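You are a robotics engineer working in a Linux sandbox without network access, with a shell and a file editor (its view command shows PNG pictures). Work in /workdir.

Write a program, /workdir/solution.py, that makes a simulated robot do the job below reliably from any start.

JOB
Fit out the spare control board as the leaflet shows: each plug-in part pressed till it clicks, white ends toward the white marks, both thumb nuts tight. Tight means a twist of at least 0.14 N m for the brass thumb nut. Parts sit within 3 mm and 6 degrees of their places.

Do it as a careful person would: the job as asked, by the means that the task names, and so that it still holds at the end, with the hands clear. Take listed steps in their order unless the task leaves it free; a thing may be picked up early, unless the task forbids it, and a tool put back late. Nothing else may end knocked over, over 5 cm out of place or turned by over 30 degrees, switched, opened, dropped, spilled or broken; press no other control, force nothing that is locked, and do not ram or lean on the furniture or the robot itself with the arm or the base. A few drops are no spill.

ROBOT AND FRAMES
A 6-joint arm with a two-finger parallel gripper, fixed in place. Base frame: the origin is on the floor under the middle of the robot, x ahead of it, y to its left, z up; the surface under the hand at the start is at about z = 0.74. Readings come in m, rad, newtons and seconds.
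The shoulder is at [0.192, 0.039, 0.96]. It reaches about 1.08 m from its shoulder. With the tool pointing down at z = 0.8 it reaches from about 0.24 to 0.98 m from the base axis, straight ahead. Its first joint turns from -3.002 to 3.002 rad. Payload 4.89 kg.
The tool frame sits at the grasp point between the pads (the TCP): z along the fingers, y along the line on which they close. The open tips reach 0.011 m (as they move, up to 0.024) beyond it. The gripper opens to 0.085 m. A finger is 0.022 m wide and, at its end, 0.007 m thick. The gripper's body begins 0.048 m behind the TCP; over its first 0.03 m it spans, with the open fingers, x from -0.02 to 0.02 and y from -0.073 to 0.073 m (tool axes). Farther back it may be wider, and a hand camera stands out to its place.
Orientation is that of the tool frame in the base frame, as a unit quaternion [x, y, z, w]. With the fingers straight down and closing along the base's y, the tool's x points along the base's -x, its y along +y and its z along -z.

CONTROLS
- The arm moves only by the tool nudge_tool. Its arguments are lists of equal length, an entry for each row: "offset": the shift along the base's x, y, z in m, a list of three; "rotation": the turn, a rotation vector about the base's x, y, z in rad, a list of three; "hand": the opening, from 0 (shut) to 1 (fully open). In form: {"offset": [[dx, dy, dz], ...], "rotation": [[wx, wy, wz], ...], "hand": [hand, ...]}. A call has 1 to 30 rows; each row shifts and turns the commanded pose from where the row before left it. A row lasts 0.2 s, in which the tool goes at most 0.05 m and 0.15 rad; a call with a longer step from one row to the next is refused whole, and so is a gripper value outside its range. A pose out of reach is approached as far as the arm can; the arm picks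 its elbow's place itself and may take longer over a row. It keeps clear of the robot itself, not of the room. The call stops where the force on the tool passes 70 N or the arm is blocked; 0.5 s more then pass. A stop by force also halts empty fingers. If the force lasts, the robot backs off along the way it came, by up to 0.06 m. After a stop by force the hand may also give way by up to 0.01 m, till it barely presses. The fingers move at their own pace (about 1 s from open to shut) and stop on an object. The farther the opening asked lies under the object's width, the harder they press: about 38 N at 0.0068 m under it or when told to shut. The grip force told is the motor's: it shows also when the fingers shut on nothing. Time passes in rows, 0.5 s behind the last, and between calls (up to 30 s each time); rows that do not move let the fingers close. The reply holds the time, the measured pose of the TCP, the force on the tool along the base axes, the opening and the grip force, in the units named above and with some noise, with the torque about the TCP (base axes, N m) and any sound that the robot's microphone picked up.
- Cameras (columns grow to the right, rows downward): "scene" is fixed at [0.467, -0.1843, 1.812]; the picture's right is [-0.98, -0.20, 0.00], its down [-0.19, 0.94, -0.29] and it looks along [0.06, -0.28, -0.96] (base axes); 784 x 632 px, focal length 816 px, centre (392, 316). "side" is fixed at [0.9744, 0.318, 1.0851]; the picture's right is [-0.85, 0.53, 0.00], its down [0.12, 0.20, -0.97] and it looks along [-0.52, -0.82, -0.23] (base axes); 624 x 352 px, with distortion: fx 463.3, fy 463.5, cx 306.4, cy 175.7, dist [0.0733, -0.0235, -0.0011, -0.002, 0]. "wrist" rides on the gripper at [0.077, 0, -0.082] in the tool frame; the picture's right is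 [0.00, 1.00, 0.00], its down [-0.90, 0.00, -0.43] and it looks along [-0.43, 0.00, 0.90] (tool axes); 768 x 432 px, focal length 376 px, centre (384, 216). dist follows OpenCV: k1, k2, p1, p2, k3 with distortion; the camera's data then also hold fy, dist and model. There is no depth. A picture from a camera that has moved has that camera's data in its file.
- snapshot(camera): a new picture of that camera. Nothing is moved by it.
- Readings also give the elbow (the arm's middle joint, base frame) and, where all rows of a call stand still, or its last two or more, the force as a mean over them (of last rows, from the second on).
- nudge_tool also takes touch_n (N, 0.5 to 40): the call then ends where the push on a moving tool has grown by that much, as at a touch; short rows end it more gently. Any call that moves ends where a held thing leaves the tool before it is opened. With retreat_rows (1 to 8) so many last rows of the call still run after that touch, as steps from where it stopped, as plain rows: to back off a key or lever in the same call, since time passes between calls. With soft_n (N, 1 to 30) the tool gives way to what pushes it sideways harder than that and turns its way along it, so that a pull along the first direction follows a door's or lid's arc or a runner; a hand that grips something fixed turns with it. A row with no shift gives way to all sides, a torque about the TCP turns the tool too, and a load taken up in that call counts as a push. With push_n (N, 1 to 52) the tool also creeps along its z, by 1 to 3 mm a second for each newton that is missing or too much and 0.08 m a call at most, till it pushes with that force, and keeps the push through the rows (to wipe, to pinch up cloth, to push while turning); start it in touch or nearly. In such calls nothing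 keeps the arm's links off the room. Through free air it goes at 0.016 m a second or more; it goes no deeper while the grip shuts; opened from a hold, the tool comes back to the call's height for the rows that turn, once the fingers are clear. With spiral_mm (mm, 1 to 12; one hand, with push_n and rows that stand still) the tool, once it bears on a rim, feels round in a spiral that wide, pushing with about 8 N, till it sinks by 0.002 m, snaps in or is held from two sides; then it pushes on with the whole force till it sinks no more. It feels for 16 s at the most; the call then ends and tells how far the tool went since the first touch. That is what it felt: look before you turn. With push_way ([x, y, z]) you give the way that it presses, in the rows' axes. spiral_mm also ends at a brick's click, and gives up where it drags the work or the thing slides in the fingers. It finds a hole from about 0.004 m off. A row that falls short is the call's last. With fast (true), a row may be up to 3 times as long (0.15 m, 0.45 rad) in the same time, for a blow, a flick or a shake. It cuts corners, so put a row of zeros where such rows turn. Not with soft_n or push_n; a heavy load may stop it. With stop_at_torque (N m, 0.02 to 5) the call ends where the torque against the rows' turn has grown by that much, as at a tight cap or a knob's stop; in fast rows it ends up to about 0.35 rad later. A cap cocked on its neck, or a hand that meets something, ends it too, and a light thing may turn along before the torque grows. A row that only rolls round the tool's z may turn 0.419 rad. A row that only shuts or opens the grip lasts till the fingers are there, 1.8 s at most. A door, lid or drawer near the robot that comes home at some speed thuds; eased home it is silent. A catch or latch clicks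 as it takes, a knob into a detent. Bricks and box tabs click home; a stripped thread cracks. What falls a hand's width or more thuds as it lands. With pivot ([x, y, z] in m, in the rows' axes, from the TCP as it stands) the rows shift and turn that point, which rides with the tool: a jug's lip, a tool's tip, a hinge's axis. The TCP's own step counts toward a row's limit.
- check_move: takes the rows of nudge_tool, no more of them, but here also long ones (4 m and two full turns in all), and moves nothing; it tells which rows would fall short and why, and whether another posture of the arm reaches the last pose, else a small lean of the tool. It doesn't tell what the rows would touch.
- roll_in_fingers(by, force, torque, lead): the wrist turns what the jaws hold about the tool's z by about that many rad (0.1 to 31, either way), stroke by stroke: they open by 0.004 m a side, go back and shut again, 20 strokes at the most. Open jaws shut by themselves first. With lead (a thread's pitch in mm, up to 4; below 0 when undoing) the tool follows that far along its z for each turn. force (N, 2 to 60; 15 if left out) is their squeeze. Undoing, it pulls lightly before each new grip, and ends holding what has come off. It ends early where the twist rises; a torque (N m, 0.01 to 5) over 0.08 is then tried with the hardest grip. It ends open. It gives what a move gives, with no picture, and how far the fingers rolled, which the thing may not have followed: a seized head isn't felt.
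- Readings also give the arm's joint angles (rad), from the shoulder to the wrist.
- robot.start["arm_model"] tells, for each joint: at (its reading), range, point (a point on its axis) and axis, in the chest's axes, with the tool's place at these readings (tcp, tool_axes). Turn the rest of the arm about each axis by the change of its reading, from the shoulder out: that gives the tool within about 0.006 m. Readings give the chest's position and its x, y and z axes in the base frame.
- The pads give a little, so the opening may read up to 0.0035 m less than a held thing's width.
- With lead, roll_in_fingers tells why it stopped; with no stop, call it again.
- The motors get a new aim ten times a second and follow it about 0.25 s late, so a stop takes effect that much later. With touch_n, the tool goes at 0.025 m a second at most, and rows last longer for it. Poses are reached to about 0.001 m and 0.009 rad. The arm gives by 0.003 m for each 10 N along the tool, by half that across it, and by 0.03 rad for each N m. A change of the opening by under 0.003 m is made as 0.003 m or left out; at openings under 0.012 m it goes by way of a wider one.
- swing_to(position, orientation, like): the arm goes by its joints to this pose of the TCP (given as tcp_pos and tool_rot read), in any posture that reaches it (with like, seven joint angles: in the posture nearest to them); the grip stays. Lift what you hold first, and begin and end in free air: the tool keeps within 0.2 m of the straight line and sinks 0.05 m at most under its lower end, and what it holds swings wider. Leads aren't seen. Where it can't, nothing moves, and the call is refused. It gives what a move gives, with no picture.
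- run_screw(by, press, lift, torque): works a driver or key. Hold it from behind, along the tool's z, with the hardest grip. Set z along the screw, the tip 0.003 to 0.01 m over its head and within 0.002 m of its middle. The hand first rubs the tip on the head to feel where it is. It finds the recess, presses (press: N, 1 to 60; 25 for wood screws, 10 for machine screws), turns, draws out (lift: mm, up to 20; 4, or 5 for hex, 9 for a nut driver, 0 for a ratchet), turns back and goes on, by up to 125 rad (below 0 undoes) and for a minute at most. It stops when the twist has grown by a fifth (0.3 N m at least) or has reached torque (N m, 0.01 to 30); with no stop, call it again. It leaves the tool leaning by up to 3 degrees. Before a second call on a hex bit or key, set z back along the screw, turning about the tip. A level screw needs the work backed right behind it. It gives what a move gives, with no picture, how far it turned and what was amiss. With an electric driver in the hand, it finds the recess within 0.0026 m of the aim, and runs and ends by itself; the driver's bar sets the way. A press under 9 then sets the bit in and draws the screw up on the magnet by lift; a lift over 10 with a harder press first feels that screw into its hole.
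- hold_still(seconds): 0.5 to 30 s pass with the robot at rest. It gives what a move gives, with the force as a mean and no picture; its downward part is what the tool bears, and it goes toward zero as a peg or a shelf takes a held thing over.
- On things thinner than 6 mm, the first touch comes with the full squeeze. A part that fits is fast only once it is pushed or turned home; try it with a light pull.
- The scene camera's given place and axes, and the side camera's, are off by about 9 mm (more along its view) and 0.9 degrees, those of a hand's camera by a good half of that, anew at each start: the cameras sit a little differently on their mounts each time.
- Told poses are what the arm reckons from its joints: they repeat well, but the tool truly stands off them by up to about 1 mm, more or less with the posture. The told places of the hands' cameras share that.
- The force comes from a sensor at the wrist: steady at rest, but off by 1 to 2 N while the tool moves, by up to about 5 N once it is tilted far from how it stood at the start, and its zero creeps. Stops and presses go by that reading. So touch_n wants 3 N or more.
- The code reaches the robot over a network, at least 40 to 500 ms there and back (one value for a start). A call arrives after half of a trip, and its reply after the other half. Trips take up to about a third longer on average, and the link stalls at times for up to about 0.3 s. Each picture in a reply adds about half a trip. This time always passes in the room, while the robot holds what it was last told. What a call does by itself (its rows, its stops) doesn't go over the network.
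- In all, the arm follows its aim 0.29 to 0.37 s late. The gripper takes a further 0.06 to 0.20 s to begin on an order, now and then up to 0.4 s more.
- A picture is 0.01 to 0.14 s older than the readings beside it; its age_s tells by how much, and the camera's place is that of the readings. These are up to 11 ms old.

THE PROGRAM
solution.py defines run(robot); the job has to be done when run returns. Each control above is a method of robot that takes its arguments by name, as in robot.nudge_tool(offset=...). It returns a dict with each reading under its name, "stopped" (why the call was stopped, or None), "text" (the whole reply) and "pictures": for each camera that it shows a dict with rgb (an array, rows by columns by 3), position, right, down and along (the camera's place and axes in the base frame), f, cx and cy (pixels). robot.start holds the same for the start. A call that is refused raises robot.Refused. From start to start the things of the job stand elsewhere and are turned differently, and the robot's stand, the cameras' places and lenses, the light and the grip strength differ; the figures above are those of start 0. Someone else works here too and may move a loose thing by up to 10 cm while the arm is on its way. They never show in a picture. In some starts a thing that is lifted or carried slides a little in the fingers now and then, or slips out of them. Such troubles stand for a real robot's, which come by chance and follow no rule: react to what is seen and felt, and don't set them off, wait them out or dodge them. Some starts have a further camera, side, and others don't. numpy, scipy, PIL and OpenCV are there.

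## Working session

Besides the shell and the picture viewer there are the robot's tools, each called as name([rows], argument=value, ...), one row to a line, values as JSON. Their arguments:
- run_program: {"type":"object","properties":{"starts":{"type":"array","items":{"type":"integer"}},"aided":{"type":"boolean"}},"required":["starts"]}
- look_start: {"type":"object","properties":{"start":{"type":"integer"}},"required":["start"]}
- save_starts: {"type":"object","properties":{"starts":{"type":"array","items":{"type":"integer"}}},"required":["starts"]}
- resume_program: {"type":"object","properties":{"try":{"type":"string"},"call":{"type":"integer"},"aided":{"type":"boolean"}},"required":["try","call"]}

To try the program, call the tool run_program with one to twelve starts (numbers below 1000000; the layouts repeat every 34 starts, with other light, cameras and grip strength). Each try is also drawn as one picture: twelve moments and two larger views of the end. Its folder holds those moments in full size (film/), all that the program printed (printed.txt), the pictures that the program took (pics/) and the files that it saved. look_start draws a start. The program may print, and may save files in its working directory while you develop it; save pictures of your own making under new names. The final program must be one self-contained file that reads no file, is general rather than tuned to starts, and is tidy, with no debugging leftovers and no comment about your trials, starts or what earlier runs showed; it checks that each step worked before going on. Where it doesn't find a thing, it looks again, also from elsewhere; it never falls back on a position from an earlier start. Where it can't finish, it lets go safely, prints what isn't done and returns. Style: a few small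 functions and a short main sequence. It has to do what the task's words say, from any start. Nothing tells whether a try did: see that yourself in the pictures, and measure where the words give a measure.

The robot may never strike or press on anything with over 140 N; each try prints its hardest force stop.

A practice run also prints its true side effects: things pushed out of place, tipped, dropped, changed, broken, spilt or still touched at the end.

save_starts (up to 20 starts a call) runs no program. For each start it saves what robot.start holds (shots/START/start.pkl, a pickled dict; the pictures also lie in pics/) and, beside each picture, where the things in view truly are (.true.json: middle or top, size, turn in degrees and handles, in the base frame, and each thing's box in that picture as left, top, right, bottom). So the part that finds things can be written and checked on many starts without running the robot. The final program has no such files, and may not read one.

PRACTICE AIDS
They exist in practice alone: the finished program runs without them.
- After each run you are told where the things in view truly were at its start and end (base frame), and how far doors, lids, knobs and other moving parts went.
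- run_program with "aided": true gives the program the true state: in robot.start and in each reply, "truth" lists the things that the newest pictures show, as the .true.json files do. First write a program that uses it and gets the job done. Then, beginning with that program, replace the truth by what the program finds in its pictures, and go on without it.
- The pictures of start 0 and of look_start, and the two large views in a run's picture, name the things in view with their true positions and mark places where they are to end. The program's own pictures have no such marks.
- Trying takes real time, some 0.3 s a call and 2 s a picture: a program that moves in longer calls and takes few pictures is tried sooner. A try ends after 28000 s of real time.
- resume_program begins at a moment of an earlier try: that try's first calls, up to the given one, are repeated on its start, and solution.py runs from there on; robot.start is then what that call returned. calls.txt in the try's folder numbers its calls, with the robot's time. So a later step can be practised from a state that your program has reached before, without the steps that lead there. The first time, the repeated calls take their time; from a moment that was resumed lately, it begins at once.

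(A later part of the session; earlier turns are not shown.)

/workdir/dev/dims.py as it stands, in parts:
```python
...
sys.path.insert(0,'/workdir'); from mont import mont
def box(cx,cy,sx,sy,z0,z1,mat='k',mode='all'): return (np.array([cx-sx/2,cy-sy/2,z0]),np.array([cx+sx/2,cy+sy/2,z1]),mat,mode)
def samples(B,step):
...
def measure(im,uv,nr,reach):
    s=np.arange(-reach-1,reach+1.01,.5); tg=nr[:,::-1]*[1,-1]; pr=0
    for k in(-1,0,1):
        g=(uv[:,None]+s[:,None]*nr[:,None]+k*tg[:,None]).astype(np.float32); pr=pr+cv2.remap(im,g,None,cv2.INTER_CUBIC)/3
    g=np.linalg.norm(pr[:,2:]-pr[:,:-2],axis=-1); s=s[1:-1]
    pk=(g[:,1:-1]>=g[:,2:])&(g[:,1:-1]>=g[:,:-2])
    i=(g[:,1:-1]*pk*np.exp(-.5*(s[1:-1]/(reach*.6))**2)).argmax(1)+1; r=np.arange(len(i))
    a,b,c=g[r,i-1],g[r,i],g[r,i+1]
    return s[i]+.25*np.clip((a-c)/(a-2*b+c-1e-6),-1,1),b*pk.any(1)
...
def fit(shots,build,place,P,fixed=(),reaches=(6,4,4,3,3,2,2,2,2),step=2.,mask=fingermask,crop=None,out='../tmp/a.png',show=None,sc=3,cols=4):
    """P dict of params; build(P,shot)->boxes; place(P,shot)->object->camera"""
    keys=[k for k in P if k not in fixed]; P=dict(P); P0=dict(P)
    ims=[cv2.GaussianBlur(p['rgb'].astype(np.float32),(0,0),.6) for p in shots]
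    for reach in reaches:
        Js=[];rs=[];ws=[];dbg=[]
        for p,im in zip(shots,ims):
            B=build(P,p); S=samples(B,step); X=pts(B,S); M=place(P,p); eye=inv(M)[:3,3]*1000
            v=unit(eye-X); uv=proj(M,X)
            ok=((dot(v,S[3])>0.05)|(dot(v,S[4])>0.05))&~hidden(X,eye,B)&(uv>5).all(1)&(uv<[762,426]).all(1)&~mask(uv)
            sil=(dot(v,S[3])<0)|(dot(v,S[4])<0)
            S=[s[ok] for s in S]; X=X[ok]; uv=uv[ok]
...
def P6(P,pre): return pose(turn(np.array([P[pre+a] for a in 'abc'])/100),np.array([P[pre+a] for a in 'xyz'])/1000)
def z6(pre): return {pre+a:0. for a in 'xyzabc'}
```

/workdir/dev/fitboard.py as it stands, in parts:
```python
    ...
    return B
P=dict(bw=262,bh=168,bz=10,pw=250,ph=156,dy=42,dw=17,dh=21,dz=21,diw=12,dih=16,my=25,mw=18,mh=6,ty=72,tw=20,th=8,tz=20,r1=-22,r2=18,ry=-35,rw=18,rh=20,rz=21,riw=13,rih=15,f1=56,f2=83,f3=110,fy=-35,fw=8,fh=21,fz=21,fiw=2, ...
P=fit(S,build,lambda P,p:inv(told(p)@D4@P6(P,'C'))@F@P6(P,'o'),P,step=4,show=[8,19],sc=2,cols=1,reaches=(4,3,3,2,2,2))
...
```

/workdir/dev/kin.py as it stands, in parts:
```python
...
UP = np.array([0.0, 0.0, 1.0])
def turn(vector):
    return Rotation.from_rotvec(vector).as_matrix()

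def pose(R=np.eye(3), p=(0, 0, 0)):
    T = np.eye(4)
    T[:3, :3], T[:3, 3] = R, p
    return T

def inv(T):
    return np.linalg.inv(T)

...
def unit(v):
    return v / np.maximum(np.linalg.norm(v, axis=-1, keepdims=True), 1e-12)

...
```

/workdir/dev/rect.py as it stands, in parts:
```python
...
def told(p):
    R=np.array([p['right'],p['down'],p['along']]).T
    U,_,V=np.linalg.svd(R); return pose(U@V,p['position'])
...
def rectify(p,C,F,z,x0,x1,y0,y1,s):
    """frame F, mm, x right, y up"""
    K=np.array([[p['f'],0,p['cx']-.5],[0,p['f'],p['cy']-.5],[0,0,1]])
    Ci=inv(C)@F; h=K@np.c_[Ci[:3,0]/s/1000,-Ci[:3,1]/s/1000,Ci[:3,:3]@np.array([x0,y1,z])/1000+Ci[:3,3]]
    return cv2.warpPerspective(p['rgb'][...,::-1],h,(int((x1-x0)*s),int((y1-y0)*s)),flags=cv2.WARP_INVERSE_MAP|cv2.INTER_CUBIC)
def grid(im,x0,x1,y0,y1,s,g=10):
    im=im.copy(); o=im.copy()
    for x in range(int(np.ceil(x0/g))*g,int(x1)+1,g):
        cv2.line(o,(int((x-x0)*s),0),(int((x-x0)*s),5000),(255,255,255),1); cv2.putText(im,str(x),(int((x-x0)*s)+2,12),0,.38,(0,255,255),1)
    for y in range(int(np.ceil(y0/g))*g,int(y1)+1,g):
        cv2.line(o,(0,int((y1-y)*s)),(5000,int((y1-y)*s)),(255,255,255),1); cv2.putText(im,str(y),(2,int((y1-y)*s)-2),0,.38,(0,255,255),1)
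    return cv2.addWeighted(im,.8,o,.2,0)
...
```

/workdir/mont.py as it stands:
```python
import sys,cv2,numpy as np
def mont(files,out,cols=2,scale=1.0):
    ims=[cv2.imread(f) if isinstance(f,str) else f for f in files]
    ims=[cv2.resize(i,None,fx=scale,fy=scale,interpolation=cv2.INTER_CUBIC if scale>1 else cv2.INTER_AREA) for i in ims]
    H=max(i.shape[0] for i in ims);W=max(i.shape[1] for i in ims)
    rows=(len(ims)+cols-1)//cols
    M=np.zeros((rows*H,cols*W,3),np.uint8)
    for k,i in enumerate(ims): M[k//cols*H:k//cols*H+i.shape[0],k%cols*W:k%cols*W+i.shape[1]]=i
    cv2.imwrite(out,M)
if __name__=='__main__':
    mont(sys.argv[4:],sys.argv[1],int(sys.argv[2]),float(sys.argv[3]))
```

View /workdir/tmp/a.png

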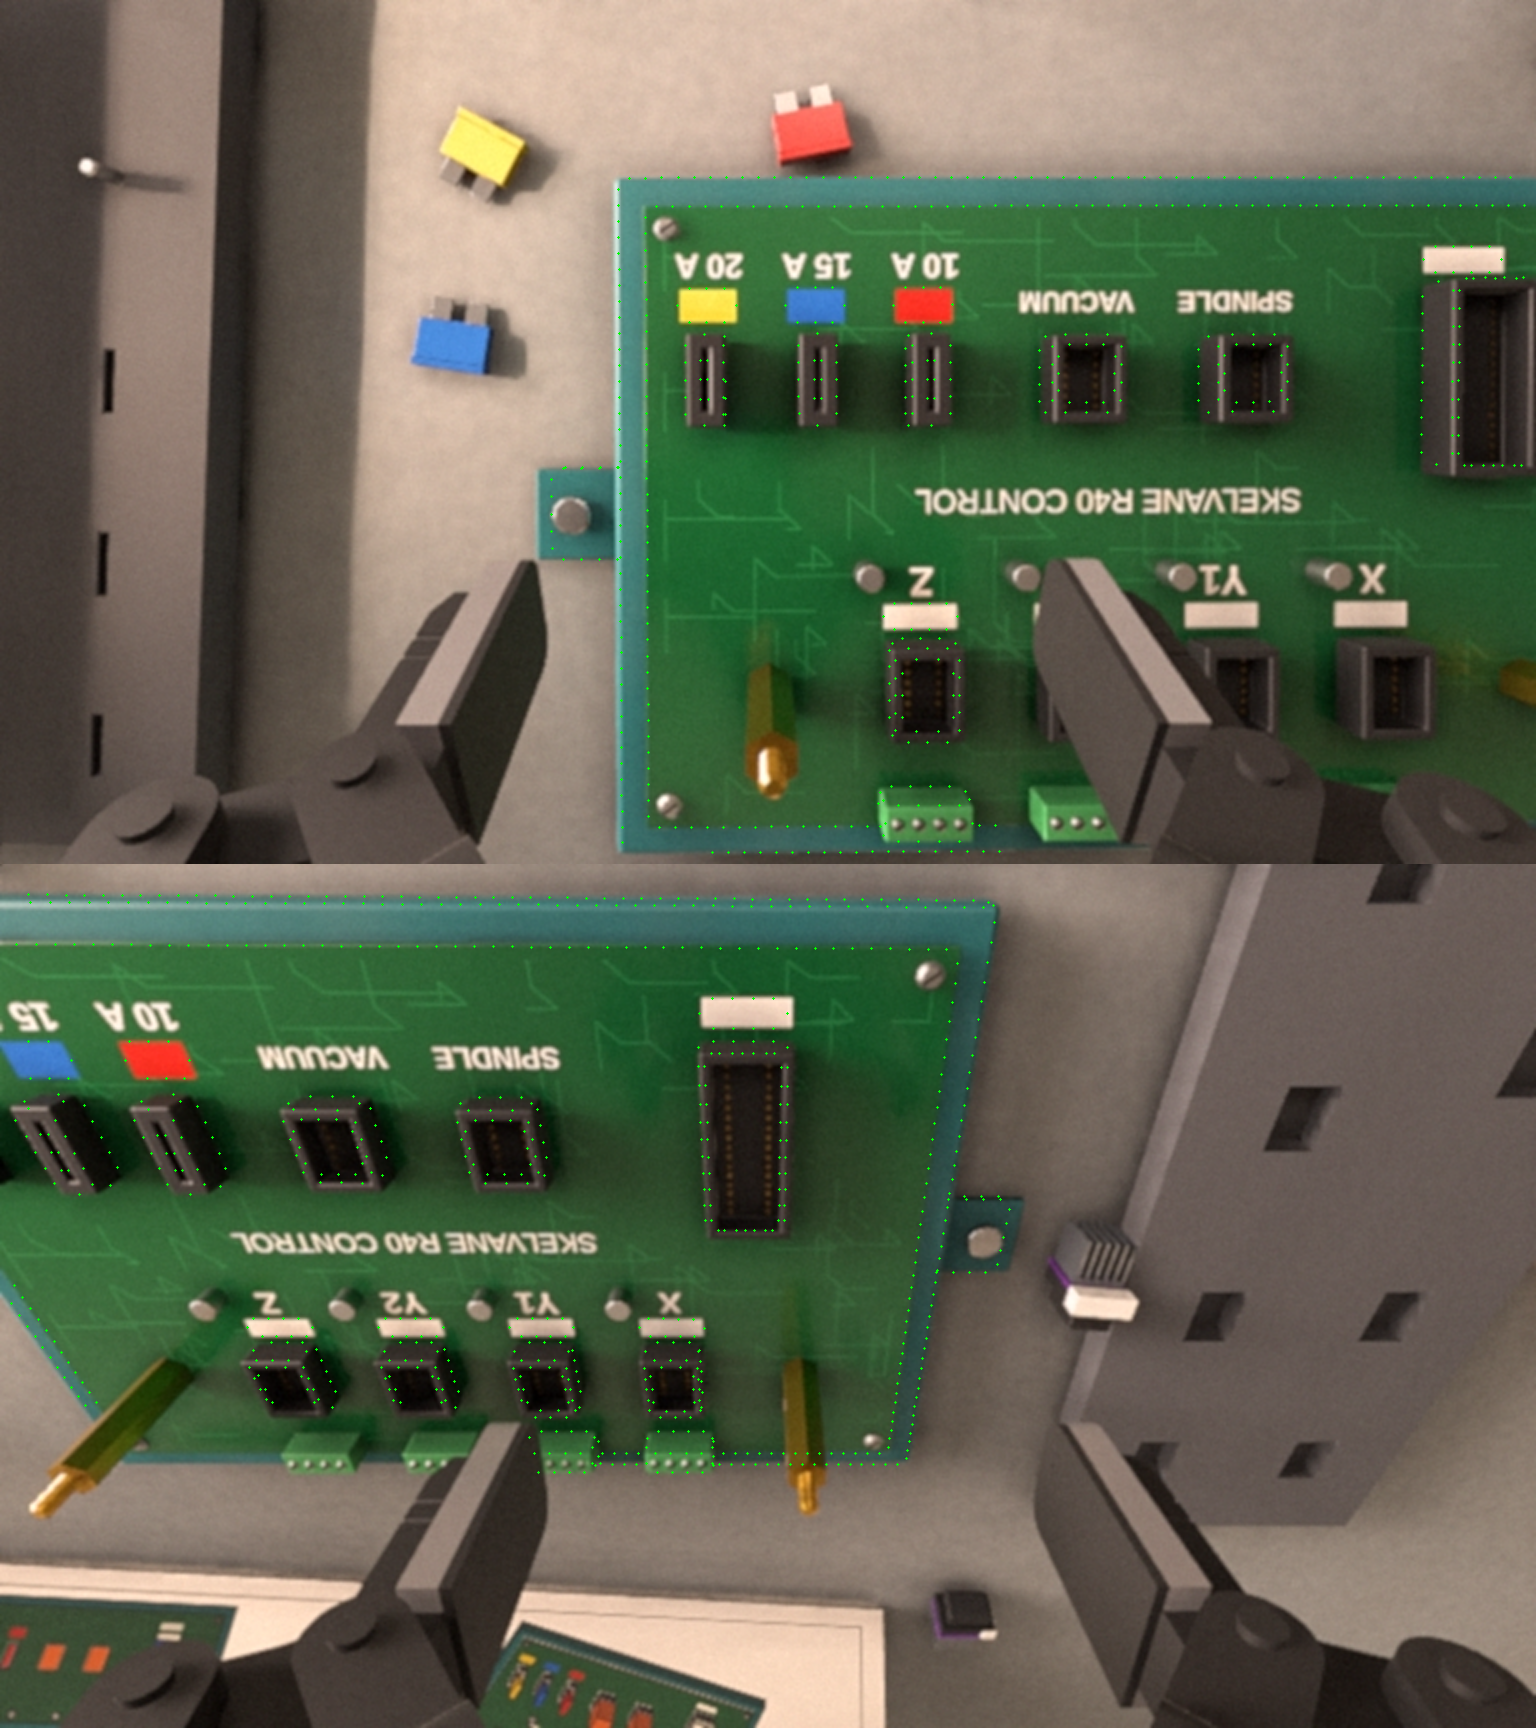

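```bash
cd /workdir/dev; python3 - <<'E'
s=open('dims.py').read()
s=s.replace("ims=[cv2.GaussianBlur(p['rgb'].astype(np.float32),(0,0),.6) for p in shots]","ims=[cv2.GaussianBlur((p['rgb'].astype(np.float32)/255)**GAMMA,(0,0),.6) for p in shots]")
s=s.replace("g=np.linalg.norm(pr[:,2:]-pr[:,:-2],axis=-1); s=s[1:-1]","g=np.linalg.norm(pr[:,2:]-pr[:,:-2],axis=-1)*(116/np.maximum(pr.mean((1,2)),.005)**(1-1/GAMMA))[:,None]; s=s[1:-1]")
s=s.replace("def box(","GAMMA=2.2\ndef box(",1)
open('dims.py','w').write(s)
E
sed -i 's/dw=17,dh=21,dz=21,diw=12,dih=16/dw=17,dh=22,dz=21,diw=11,dih=16/; s/r1=-22,r2=18/r1=-21,r2=19/; s/px=-80/px=-79/; s/bw=262,bh=168/bw=265,bh=170/' fitboard.py; python3 fitboard.py
cat > /tmp/r.py <<'E'
import sys; sys.path.insert(0,'/workdir/dev')
from dims import *
from rect import rectify,grid
S=pickle.load(open('/workdir/runs/005_start4/shots.pkl','rb')); D,F=pickle.load(open('cal4.pkl','rb'))
T=[]
for (x,y,w,h) in((-19,42,14,16),(19,-35,14,16),(83,-35,14,16),(-79,-48,14,16)):
  for z in(20,21,22):
    B=(x-w,x+w,y-h,y+h,13)
    R=np.array([rectify(p,told(p)@D,F,z,*B) for p in S[8:]]).astype(np.float32); R[R.sum(-1)==0]=np.nan
    T.append(grid(np.nan_to_num(np.nanmedian(R,0)*2.2).clip(0,255).astype(np.uint8),*B,g=5))
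mont([T[i*3+j] for j in range(3) for i in range(4)],'../tmp/a.png',4)
E
python3 /tmp/r.py
```

```text
med 0.305 bw=264.93, bh=171.19, bz=9.95, pw=250.97, ph=155.80, dy=41.70, dw=15.45, dh=22.33, dz=20.16, diw=12.62, dih=17.88, my=24.87, mw=18.20, mh=6.06, ty=72.08, tw=20.82, th=8.42, tz=21.44, r1=-21.15, r2=18.84, ry=-35.30, rw=16.35, rh=18.68, rz=20.36, riw=13.83, rih=14.59, f1=56.20, f2=83.22, f3=110.22, fy=-34.21, fw=8.68, fh=22.00, fz=21.05, fiw=2.11, fih=15.55, cy=-53.18, cw=14.11, ch=8.16, px=-79.18, py=-35.44, qw=19.87, qh=45.04, pz=19.93, piw=17.39, pih=45.12(±0.2), ny=-64.23, nw=19.25(±0.3), nh=6.12, ex=141.71(±0.8), ew=20.36(±1.6), eh=24.45, ez=1.73(±0.2), ox=0.03, oy=0.36, oz=-0.09, oa=-0.03, ob=0.27, oc=-0.03, Cx=0.14, Cy=0.12, Cz=0.03, Ca=0.05, Cb=-0.05, Cc=-0.00
[[ 1.      0.0011  0.009  -0.0054]
 [-0.0011  1.     -0.0009  0.0006]
 [-0.009   0.0008  1.     -0.0148]
 [ 0.      0.      0.      1.    ]] [[-0.0003  1.      0.0003  0.6072]
 [-1.     -0.0003 -0.0027  0.3402]
 [-0.0027 -0.0003  1.      0.7403]
 [ 0.      0.      0.      1.    ]]
```

View /workdir/tmp/a.png

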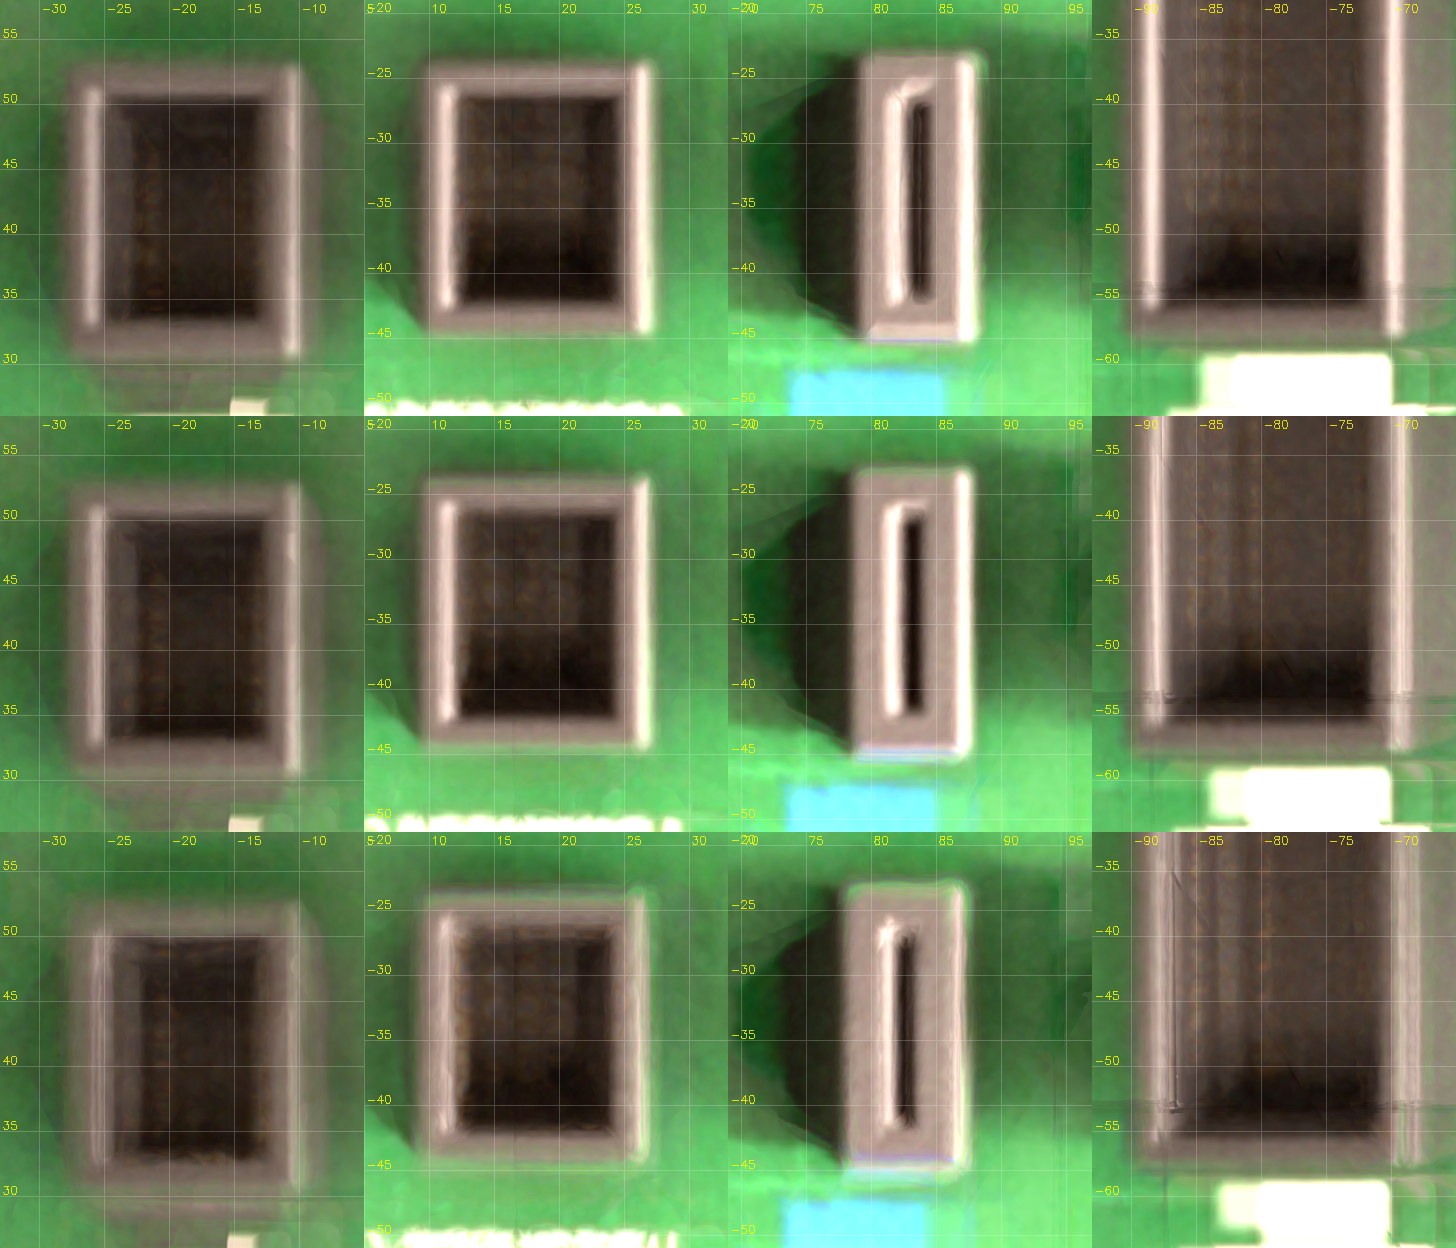

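```bash
cd /workdir/dev; cat > fitparts.py <<'E'
from dims import *
S=pickle.load(open('/workdir/runs/006_start4/shots.pkl','rb')); D,F=pickle.load(open('cal4.pkl','rb'))
def lying(c,yaw,tilt,h,flip=1):
    z=turn(UP*np.radians(yaw))@[np.sin(np.radians(tilt)),0,np.cos(np.radians(tilt))]; y=unit(np.cross(z,UP))*flip; R=np.c_[np.cross(y,z),y,z]
    return pose(R,np.array(c)-z*h/2000)
def run(tag,F,build,P,out,crop=110,**kw):
    sh=[dict(p,i=i) for i,p in enumerate(S) if p['tag']==tag]
    P=dict(P,**z6('o'))
    def place(P,p): return inv(told(p)@D@P6({**z6('v'),**{'v'+a:P.get(f"v{p['i']}{a}",0) for a in 'xy'}},'v'))@F@P6(P,'o')
    P=fit(sh,build,place,P,fixed=[k for k in P if k[0]!='o'],step=1.5,reaches=(8,6,4,3),crop=crop,out=out)
    for p in sh[1:]: P.update({f"v{p['i']}{a}":0. for a in 'xy'})
    P=fit(sh,build,place,P,step=1.5,reaches=(4,3,3,3,2,2,2,2),crop=crop,out=out,sc=4,**kw); print((F@P6(P,'o'))[:3])
def driver(P,p):
    g=lambda s:[P[k] for k in s.split()]
    return [box(0,P['py'],*g('pw ph'),0,P['pz']),box(0,0,*g('bw bh pz bz')),box(0,0,*g('cw ch bz cz')),box(0,*g('hy hw hh cz hz')),box(0,*g('wy ww wh w0 w1'))]
if 'd' in sys.argv[1]: run('driver',lying([0.43,0.39,0.748],-67,96,26),driver,dict(py=0,pw=12,ph=16,pz=8,bw=15.5,bh=21,bz=12.5,cw=16,ch=21,cz=14,hy=2,hw=14,hh=14,hz=26,wy=-9.5,ww=17,wh=5,w0=12.5,w1=17.5),'../tmp/a.png')
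def relay(P,p):
    g=lambda s:[P[k] for k in s.split()]
    return [box(0,0,*g('pw ph'),0,P['pz']),box(0,0,*g('bw bh pz bz'))]
if 'r' in sys.argv[1]: run('relay',lying([0.364,0.399,0.748],-132,90,28),relay,dict(pw=12,ph=15,pz=7,bw=17,bh=20,bz=28),'../tmp/b.png')
def proc(P,p):
    g=lambda s:[P[k] for k in s.split()]
    return [box(0,0,15,41,0,7,'k','none'),box(0,0,*g('bw bh pz bz')),box(0,0,*g('bw bh bz cz')),box(0,*g('hy hw hh cz hz')),box(0,*g('wy ww wh w0 w1')),box(0,*g('ky kw kw cz kz'))]
if 'p' in sys.argv[1]: run('proc',pose(turn(UP*np.radians(87)),[0.407,0.593,0.740])@pose(turn(UP*np.pi*0)),proc,dict(pz=7,bw=20,bh=47,bz=11,cz=12.6,hy=10,hw=15,hh=18,hz=16,wy=-21.5,ww=21,wh=6,w0=11,w1=16,ky=-9,kw=6,kz=14),'../tmp/c.png',crop=190) 
E
python3 fitparts.py dr; sed -i 's/np.pi\*0/np.pi/' fitparts.py; python3 fitparts.py p; python3 ../mont.py ../tmp/d.png 1 1 ../tmp/a.png ../tmp/b.png
```

```text
med 0.992 ox=-0.05, oy=0.11, oz=-0.34, oa=-6.48(±0.3), ob=4.55(±0.4), oc=-2.91(±0.5)
med 0.505 py=0.31, pw=12.40(±0.2), ph=16.22, pz=6.55, bw=16.28(±0.2), bh=22.71, bz=11.76, cw=14.26(±0.3), ch=22.80(±0.2), cz=12.73, hy=2.99, hw=13.20(±0.2), hh=15.18, hz=25.60, wy=-7.88, ww=15.11(±0.4), wh=5.75(±0.2), w0=12.99, w1=17.47(±0.2), ox=0.12(±0.6), oy=0.05(±0.3), oz=0.46(±0.3), oa=-2.42(±0.3), ob=1.38(±0.5), oc=0.58(±0.5), v1x=0.01(±0.4), v1y=-0.01(±0.2), v2x=-0.54(±0.4), v2y=-0.21(±0.5), v3x=-0.10, v3y=-0.56(±0.7), v4x=0.60(±0.3), v4y=-0.03(±0.6), v5x=0.24(±0.4), v5y=0.10(±0.2), v6x=-0.55(±0.4), v6y=-0.03(±0.3)
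[[ 0.0302 -0.9299  0.3667  0.4251]
 [-0.0857 -0.3679 -0.9259  0.4015]
 [ 0.9959 -0.0034 -0.0908  0.7494]]
med 1.019 ox=1.52, oy=-1.11, oz=-0.90, oa=-1.02(±0.4), ob=-10.82(±0.5), oc=-0.37(±0.4)
med 0.479 pw=14.33(±0.3), ph=20.05, pz=5.54(±0.2), bw=16.04(±0.2), bh=20.07, bz=27.08, ox=-0.95(±0.6), oy=-1.77, oz=1.19(±0.4), oa=-0.84(±0.3), ob=-9.81(±0.7), oc=1.22(±0.5), v8x=-1.56(±0.4), v8y=-0.54(±0.2), v9x=-1.67(±0.4), v9y=-1.88(±0.5), v10x=-0.38, v10y=-2.57(±0.7), v11x=1.13(±0.3), v11y=-2.53(±0.6), v12x=1.67(±0.4), v12y=-1.27(±0.2), v13x=-1.47(±0.4), v13y=-0.98(±0.3)
[[-0.0749 -0.737  -0.6717  0.3739]
 [-0.0643  0.6758 -0.7343  0.4073]
 [ 0.9951 -0.0118 -0.098   0.7471]]
med 0.911 ox=0.46, oy=1.61, oz=-0.92, oa=9.57(±0.2), ob=-0.03(±0.4), oc=1.03
med 0.249 pz=7.49(±0.7), bw=20.21, bh=48.18(±0.2), bz=12.15(±0.7), cz=13.89(±0.7), hy=7.90, hw=14.71, hh=17.68, hz=17.31(±0.7), wy=-21.82, ww=20.88(±0.2), wh=5.65, w0=8.56(±0.7), w1=14.17(±0.7), ky=-9.97, kw=6.17, kz=14.37(±0.7), ox=-0.10(±0.3), oy=0.87(±0.2), oz=-0.60(±0.7), oa=0.16(±0.2), ob=0.22(±0.4), oc=0.51, v15x=0.58(±0.3), v15y=0.14, v16x=0.77(±0.3), v16y=0.80(±0.4), v17x=0.25, v17y=0.78(±0.5), v18x=-0.40(±0.3), v18y=0.80(±0.4), v19x=-0.29(±0.3), v19y=0.28(±0.2), v20x=0.36(±0.3), v20y=0.45(±0.2)
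[[-0.0472  0.9989 -0.0017  0.4079]
 [-0.9989 -0.0472 -0.0021  0.5931]
 [-0.0022  0.0016  1.      0.7394]]
```

View /workdir/tmp/d.png

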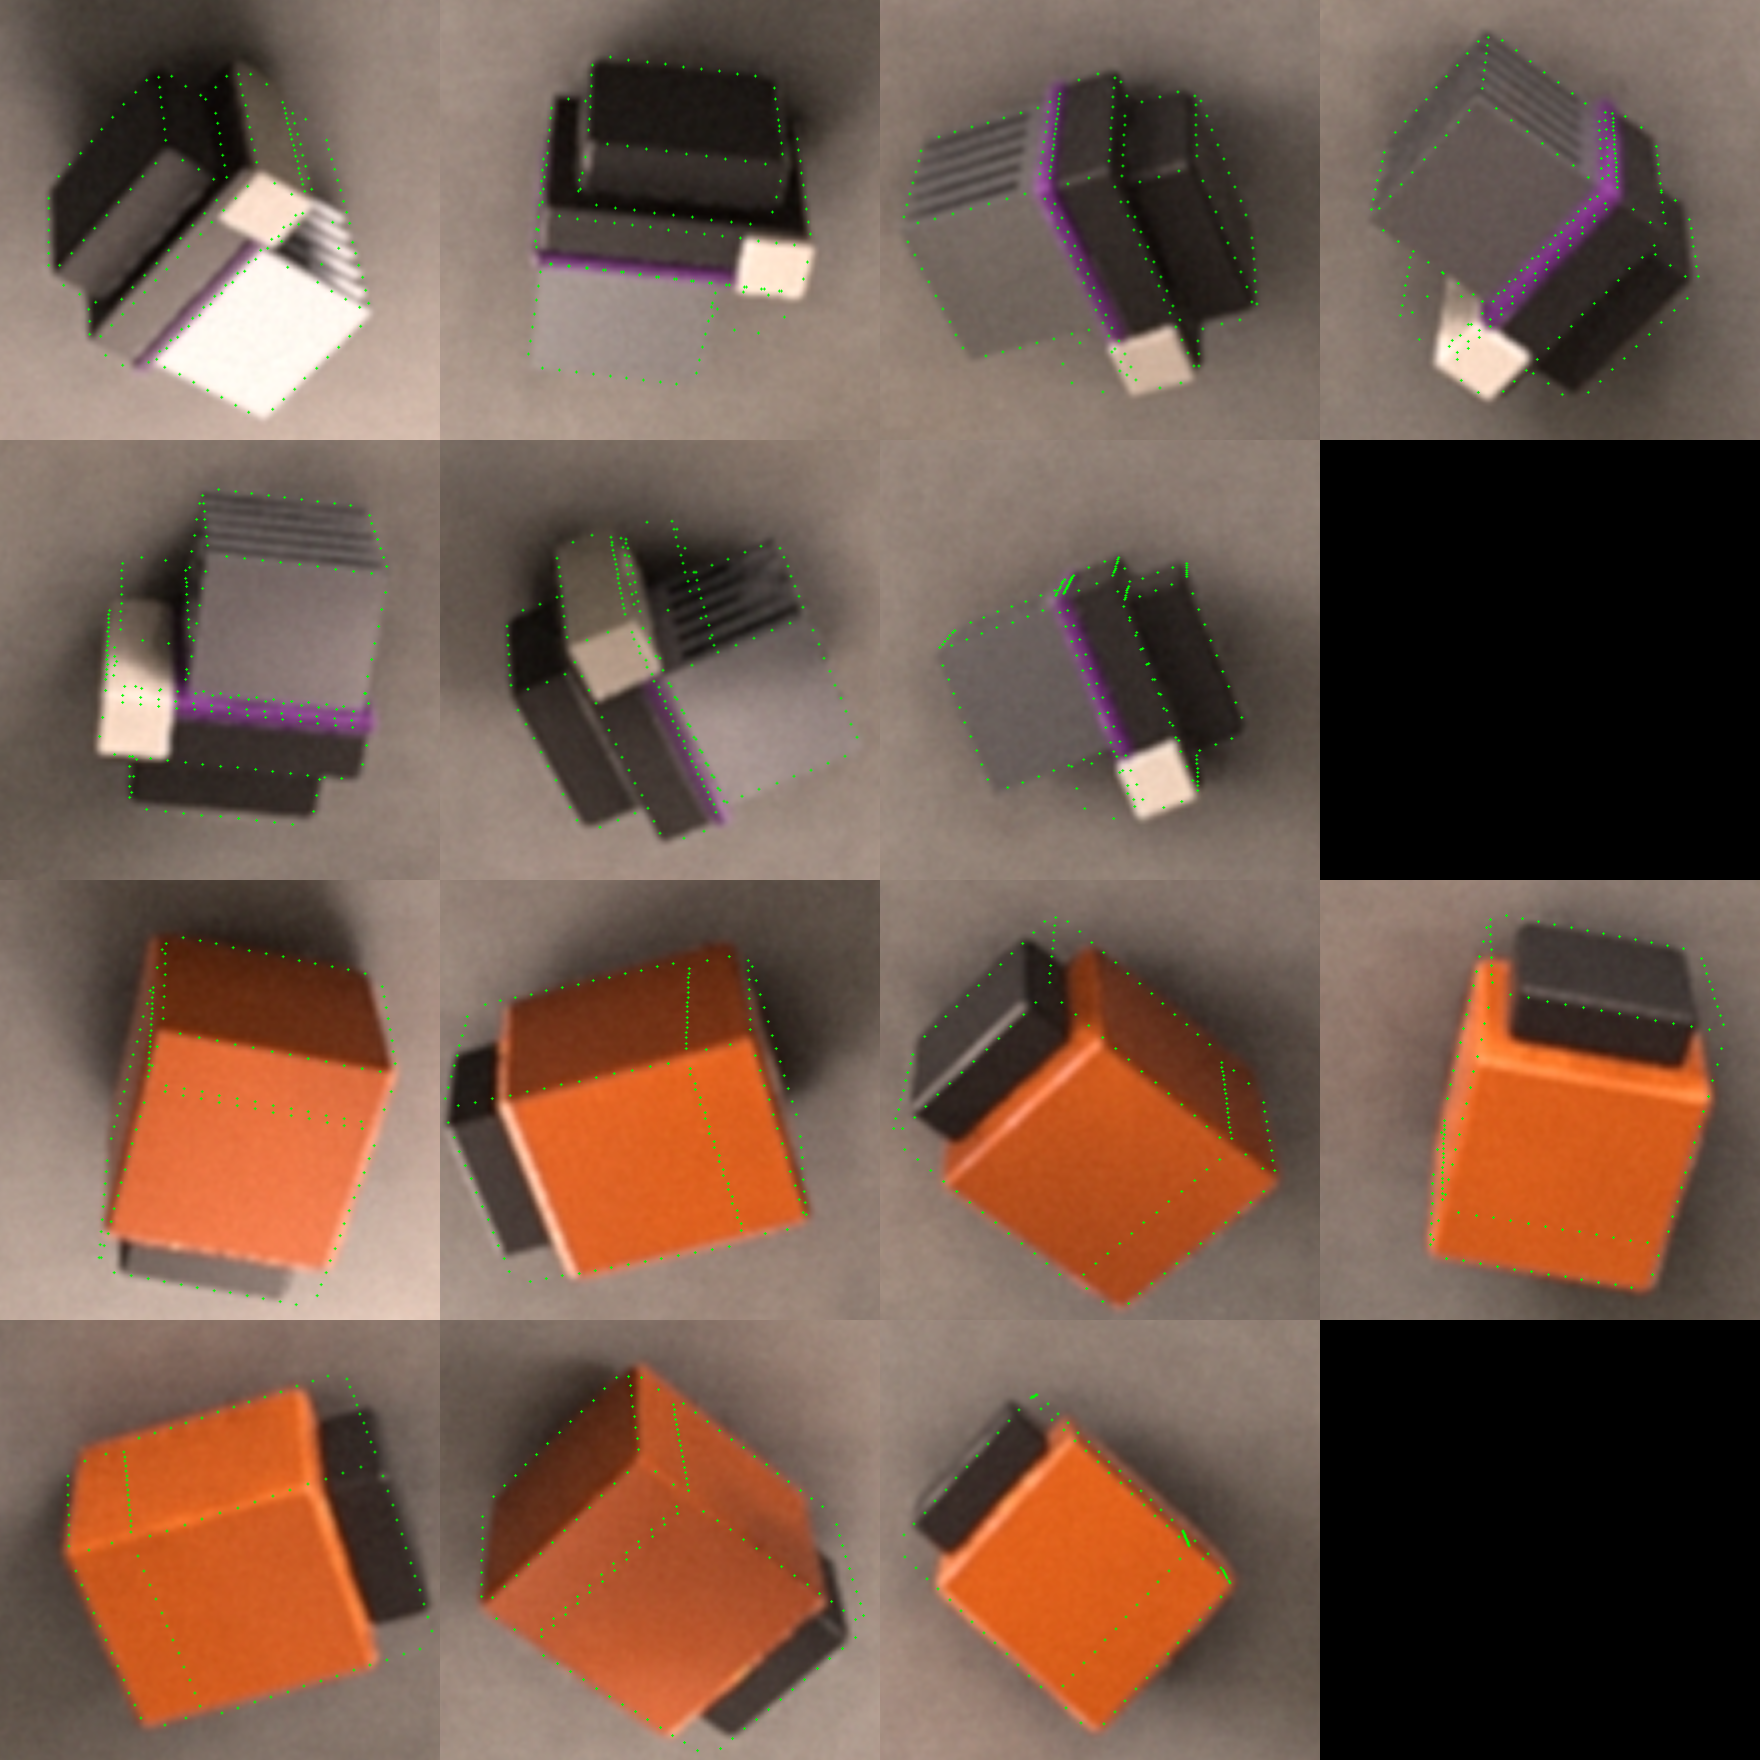

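```bash
cd /workdir/dev; sed -i 's/-132,90,28/48,90,28/; s/dict(py=0,pw=12,ph=16,pz=8.*w1=17.5)/dict(py=0,pw=12,ph=16.5,pz=7,bw=16,bh=22,bz=12,cw=16,ch=22,cz=13.6,hy=3,hw=13,hh=15,hz=26,wy=-9,ww=16.6,wh=5.5,w0=8.5,w1=14)/; s/bz=11,cz=12.6,hy=10.*kz=14)/bz=11,cz=12.6,hy=8,hw=15,hh=18,hz=16,wy=-21.8,ww=21,wh=5.6,w0=8,w1=13,ky=-10,kw=6,kz=13.6)/; s/bw=20,bh=47/bw=20,bh=48/' fitparts.py; python3 fitparts.py drp; python3 ../mont.py ../tmp/d.png 1 .8 ../tmp/a.png ../tmp/b.png
```

```text
med 0.858 ox=-0.02, oy=0.18, oz=-0.33, oa=-0.82(±0.2), ob=3.57(±0.4), oc=0.13(±0.4)
med 0.363 py=0.21, pw=12.24(±0.2), ph=16.09, pz=6.13, bw=15.76(±0.2), bh=22.62(±0.2), bz=11.23, cw=14.35(±0.2), ch=22.92(±0.2), cz=12.59, hy=3.15, hw=13.75(±0.2), hh=15.00, hz=25.31, wy=-8.57, ww=16.37(±0.3), wh=5.66, w0=6.79, w1=12.65, ox=0.23(±0.6), oy=0.02(±0.3), oz=0.30(±0.3), oa=-0.70(±0.3), ob=1.29(±0.4), oc=-0.03(±0.5), v1x=0.24(±0.4), v1y=0.02(±0.2), v2x=-0.10(±0.4), v2y=0.02(±0.5), v3x=0.11, v3y=-0.14(±0.7), v4x=0.31(±0.3), v4y=0.20(±0.5), v5x=0.05(±0.4), v5y=0.12(±0.2), v6x=-0.00(±0.4), v6y=0.04(±0.3)
[[ 0.0361 -0.9232  0.3827  0.4251]
 [-0.0843 -0.3844 -0.9193  0.4016]
 [ 0.9958  0.001  -0.0917  0.7496]]
med 0.673 ox=0.05, oy=0.73, oz=-0.49, oa=-0.44(±0.2), ob=0.20(±0.3), oc=0.76(±0.3)
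med 0.283 pw=11.21(±0.2), ph=15.04, pz=5.93, bw=16.06, bh=20.12, bz=27.57, ox=-0.77(±0.6), oy=0.93, oz=-0.40(±0.4), oa=-0.30(±0.2), ob=1.50(±0.4), oc=2.10(±0.4), v8x=-0.58(±0.4), v8y=-0.21(±0.2), v9x=-0.63(±0.4), v9y=-0.71(±0.5), v10x=0.14, v10y=-0.73(±0.6), v11x=0.45(±0.3), v11y=-0.50(±0.5), v12x=0.54(±0.3), v12y=-0.38(±0.2), v13x=-0.46(±0.4), v13y=-0.15(±0.3)
[[ 0.0055  0.7411  0.6714  0.3551]
 [-0.0252 -0.6711  0.7409  0.3877]
 [ 0.9997 -0.021   0.015   0.7472]]
med 0.554 ox=0.36, oy=0.67, oz=-0.14, oa=0.52(±0.2), ob=1.13(±0.4), oc=0.59
med 0.252 pz=6.59(±0.7), bw=20.21, bh=48.20(±0.2), bz=11.26(±0.7), cz=13.00(±0.7), hy=7.90, hw=14.72, hh=17.68, hz=16.41(±0.7), wy=-21.82, ww=20.89(±0.2), wh=5.65, w0=7.64(±0.7), w1=13.25(±0.7), ky=-9.97, kw=6.18, kz=13.47(±0.7), ox=-0.10(±0.3), oy=0.86, oz=0.28(±0.7), oa=0.09(±0.2), ob=0.28(±0.4), oc=0.53, v15x=0.57(±0.3), v15y=0.13, v16x=0.77(±0.3), v16y=0.78(±0.4), v17x=0.25, v17y=0.77(±0.5), v18x=-0.40(±0.3), v18y=0.79(±0.4), v19x=-0.29(±0.3), v19y=0.27(±0.2), v20x=0.36(±0.3), v20y=0.44(±0.2)
[[-0.047   0.9989 -0.001   0.4079]
 [-0.9989 -0.047  -0.0028  0.5931]
 [-0.0028  0.0009  1.      0.7403]]
```

View /workdir/tmp/d.png

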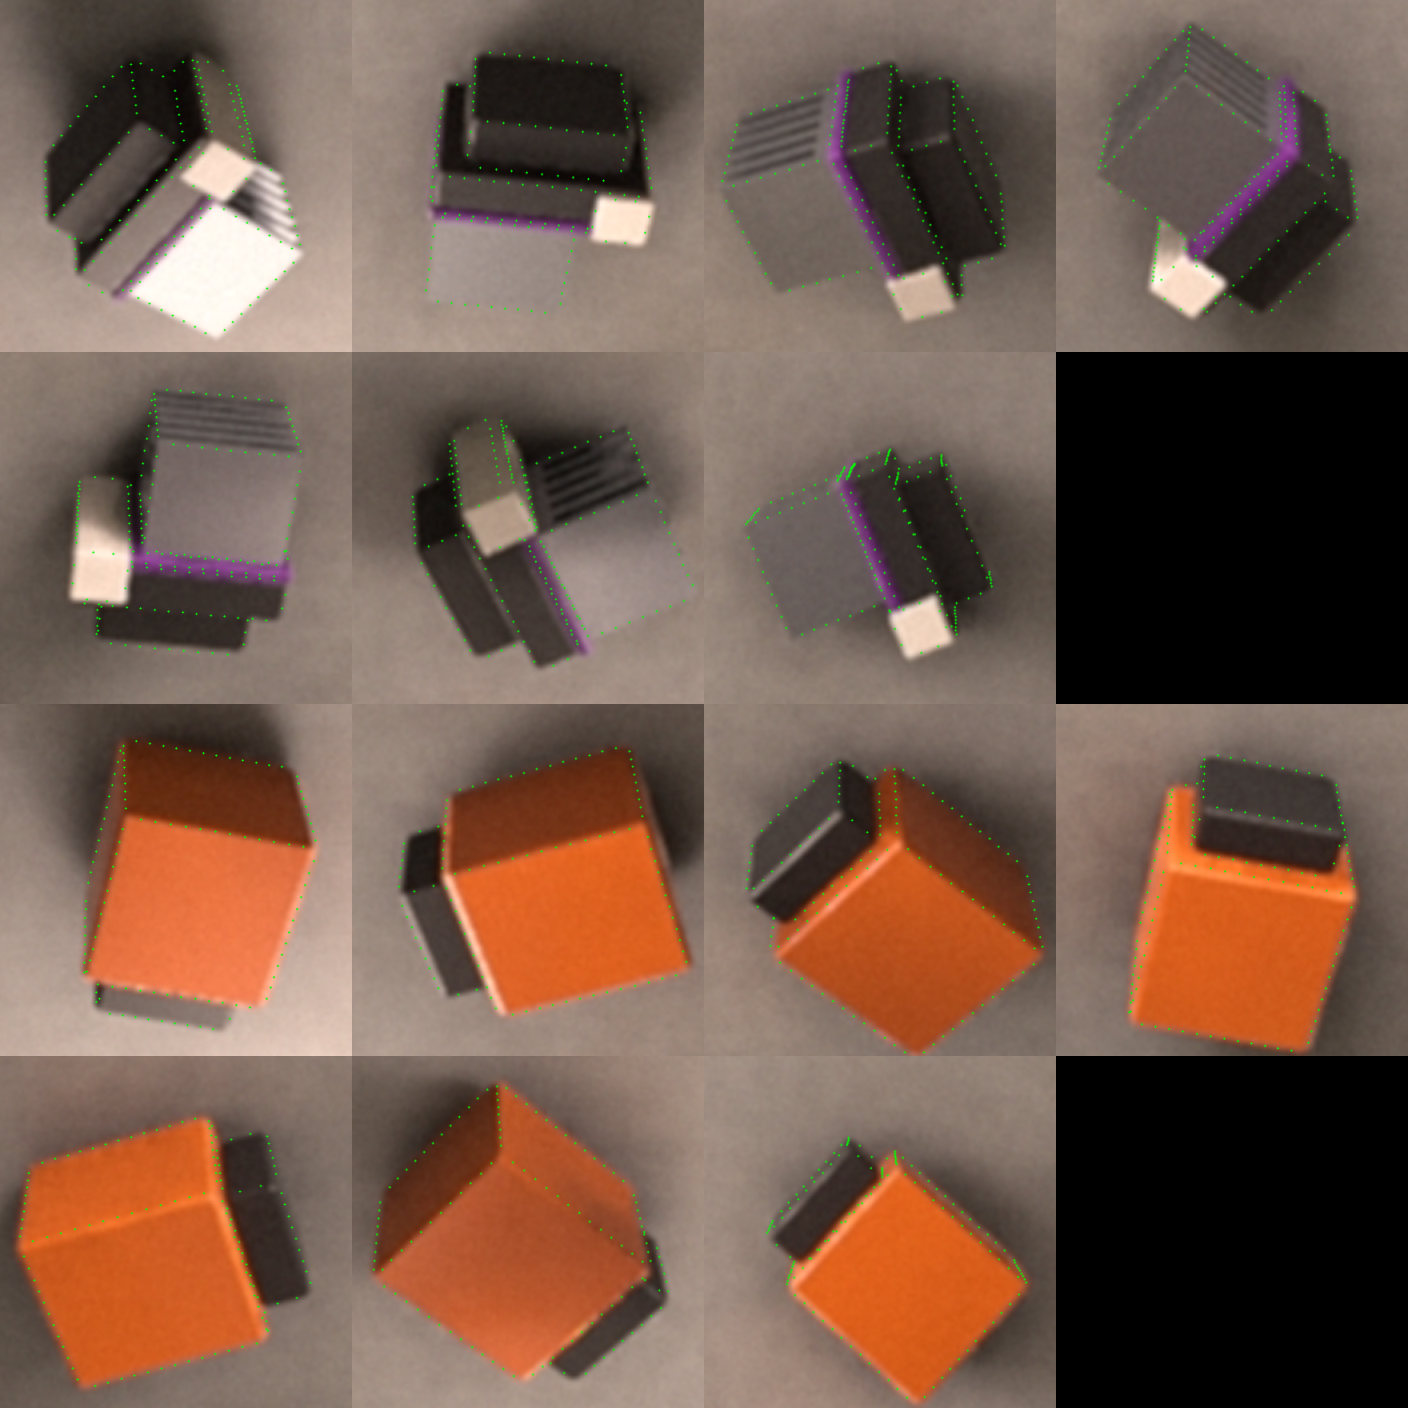

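```bash
cd /workdir/dev; cat > fit2.py <<'E'
from dims import *
from rect import rectify,grid
S=pickle.load(open('/workdir/runs/006_start4/shots.pkl','rb')); S5=pickle.load(open('/workdir/runs/005_start4/shots.pkl','rb')); D,F=pickle.load(open('cal4.pkl','rb'))
X=np.mean([inv(p['T'])@told(p) for p in S5+S if p['cam']=='wrist'],0); print(X, X@D)
def lying(c,yaw,tilt,h,flip=1):
    z=turn(UP*np.radians(yaw))@[np.sin(np.radians(tilt)),0,np.cos(np.radians(tilt))]; y=unit(np.cross(z,UP))*flip; R=np.c_[np.cross(y,z),y,z]
    return pose(R,np.array(c)-z*h/2000)
def run(sh,F,build,P,out,**kw):
    sh=[dict(p,i=i) for i,p in enumerate(sh)]
    P=dict(P,**z6('o'))
    def place(P,p): return inv(told(p)@D@P6({**z6('v'),**{'v'+a:P.get(f"v{p['i']}{a}",0) for a in 'xy'}},'v'))@F@P6(P,'o')
    P=fit(sh,build,place,P,fixed=[k for k in P if k[0]!='o'],reaches=(6,4,3),out=out,**kw)
    for p in sh[1:]: P.update({f"v{p['i']}{a}":0. for a in 'xy'})
    P=fit(sh,build,place,P,reaches=(4,3,3,3,2,2,2,2),out=out,**kw); print((F@P6(P,'o'))[:3])
def fuse(P,p):
    g=lambda s:[P[k] for k in s.split()]
    return [box(0,s*P['py'],1,P['ph'],0,P['pz']) for s in(-1,1)]+[box(0,0,*g('bw bh pz bz')),box(0,0,*g('cw ch bz cz'))]
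run([p for p in S if p['tag']=='fuse']+[S5[i] for i in(8,9,16,20)]+[p for p in S if p['tag']=='nut'][3:5],lying([0.514,0.17,0.7425],-29,87,19),fuse,dict(py=4.6,ph=5,pz=6.5,bw=4,bh=18,bz=17,cw=5,ch=19,cz=19),'../tmp/a.png',crop=80,sc=4,step=1.2,cols=5,show=range(5))
def hood(P,p):
    g=lambda s:[P[k] for k in s.split()]
    return [box(0,0,*g('l w'),0,13)]+[box((i-5.5)*P['pitch'],0,*g('sw sl'),13,13,'k','hole') for i in range(12)]+[box(*g('hx hy hl hw'),-21,P['hz'])]
run([p for p in S if p['tag']=='hood'],pose(turn(UP*np.radians(-3)),[0.564,0.017,0.761]),hood,dict(l=216,w=44,pitch=12,sw=5.5,sl=26,hx=0,hy=29,hl=240,hw=125,hz=-7),'../tmp/b.png',sc=1,step=3,cols=2,show=[0,5])
def tip(w): return -33+np.sqrt(57.5**2-(w/2-5.5)**2)
def fing(P,p):
    w=p['width']*1000; t=tip(w)+P['t']
    return [box(P['x'],P['y']+s*(w/2+P['g']+P['th']/2),P['w'],P['th'],t-P['l'],t) for s in(-1,1)]
G=[p for p in S if p['tag']=='gripw']; print([p['width'] for p in G])
fit(G[:4],fing,lambda P,p:inv(X@D),dict(t=0,x=0,y=0,g=0,th=7,w=22,l=37.5),reaches=(10,8,6,4,3,3,2,2),mask=lambda uv:uv[:,0]<0,out='../tmp/c.png',sc=2,crop=330,cols=3,show=[1,2,3])
ims=[cv2.imread(f'../tmp/{k}.png') for k in 'abc']; W=max(i.shape[1] for i in ims)
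cv2.imwrite('../tmp/d.png',np.vstack([np.pad(i,((0,0),(0,W-i.shape[1]),(0,0))) for i in ims]))
E
python3 fit2.py
```

```text
/workdir/dev/dims.py:72: RuntimeWarning: Mean of empty slice.
  if crop: im=cv2.getRectSubPix(im,(crop*sc,crop*sc),tuple(map(float,uv.mean(0)*sc)))
numpy/_core/_methods.py:136: RuntimeWarning: invalid value encountered in divide
  ret = um.true_divide(
bash:  1529 Segmentation fault         python3 fit2.py
```

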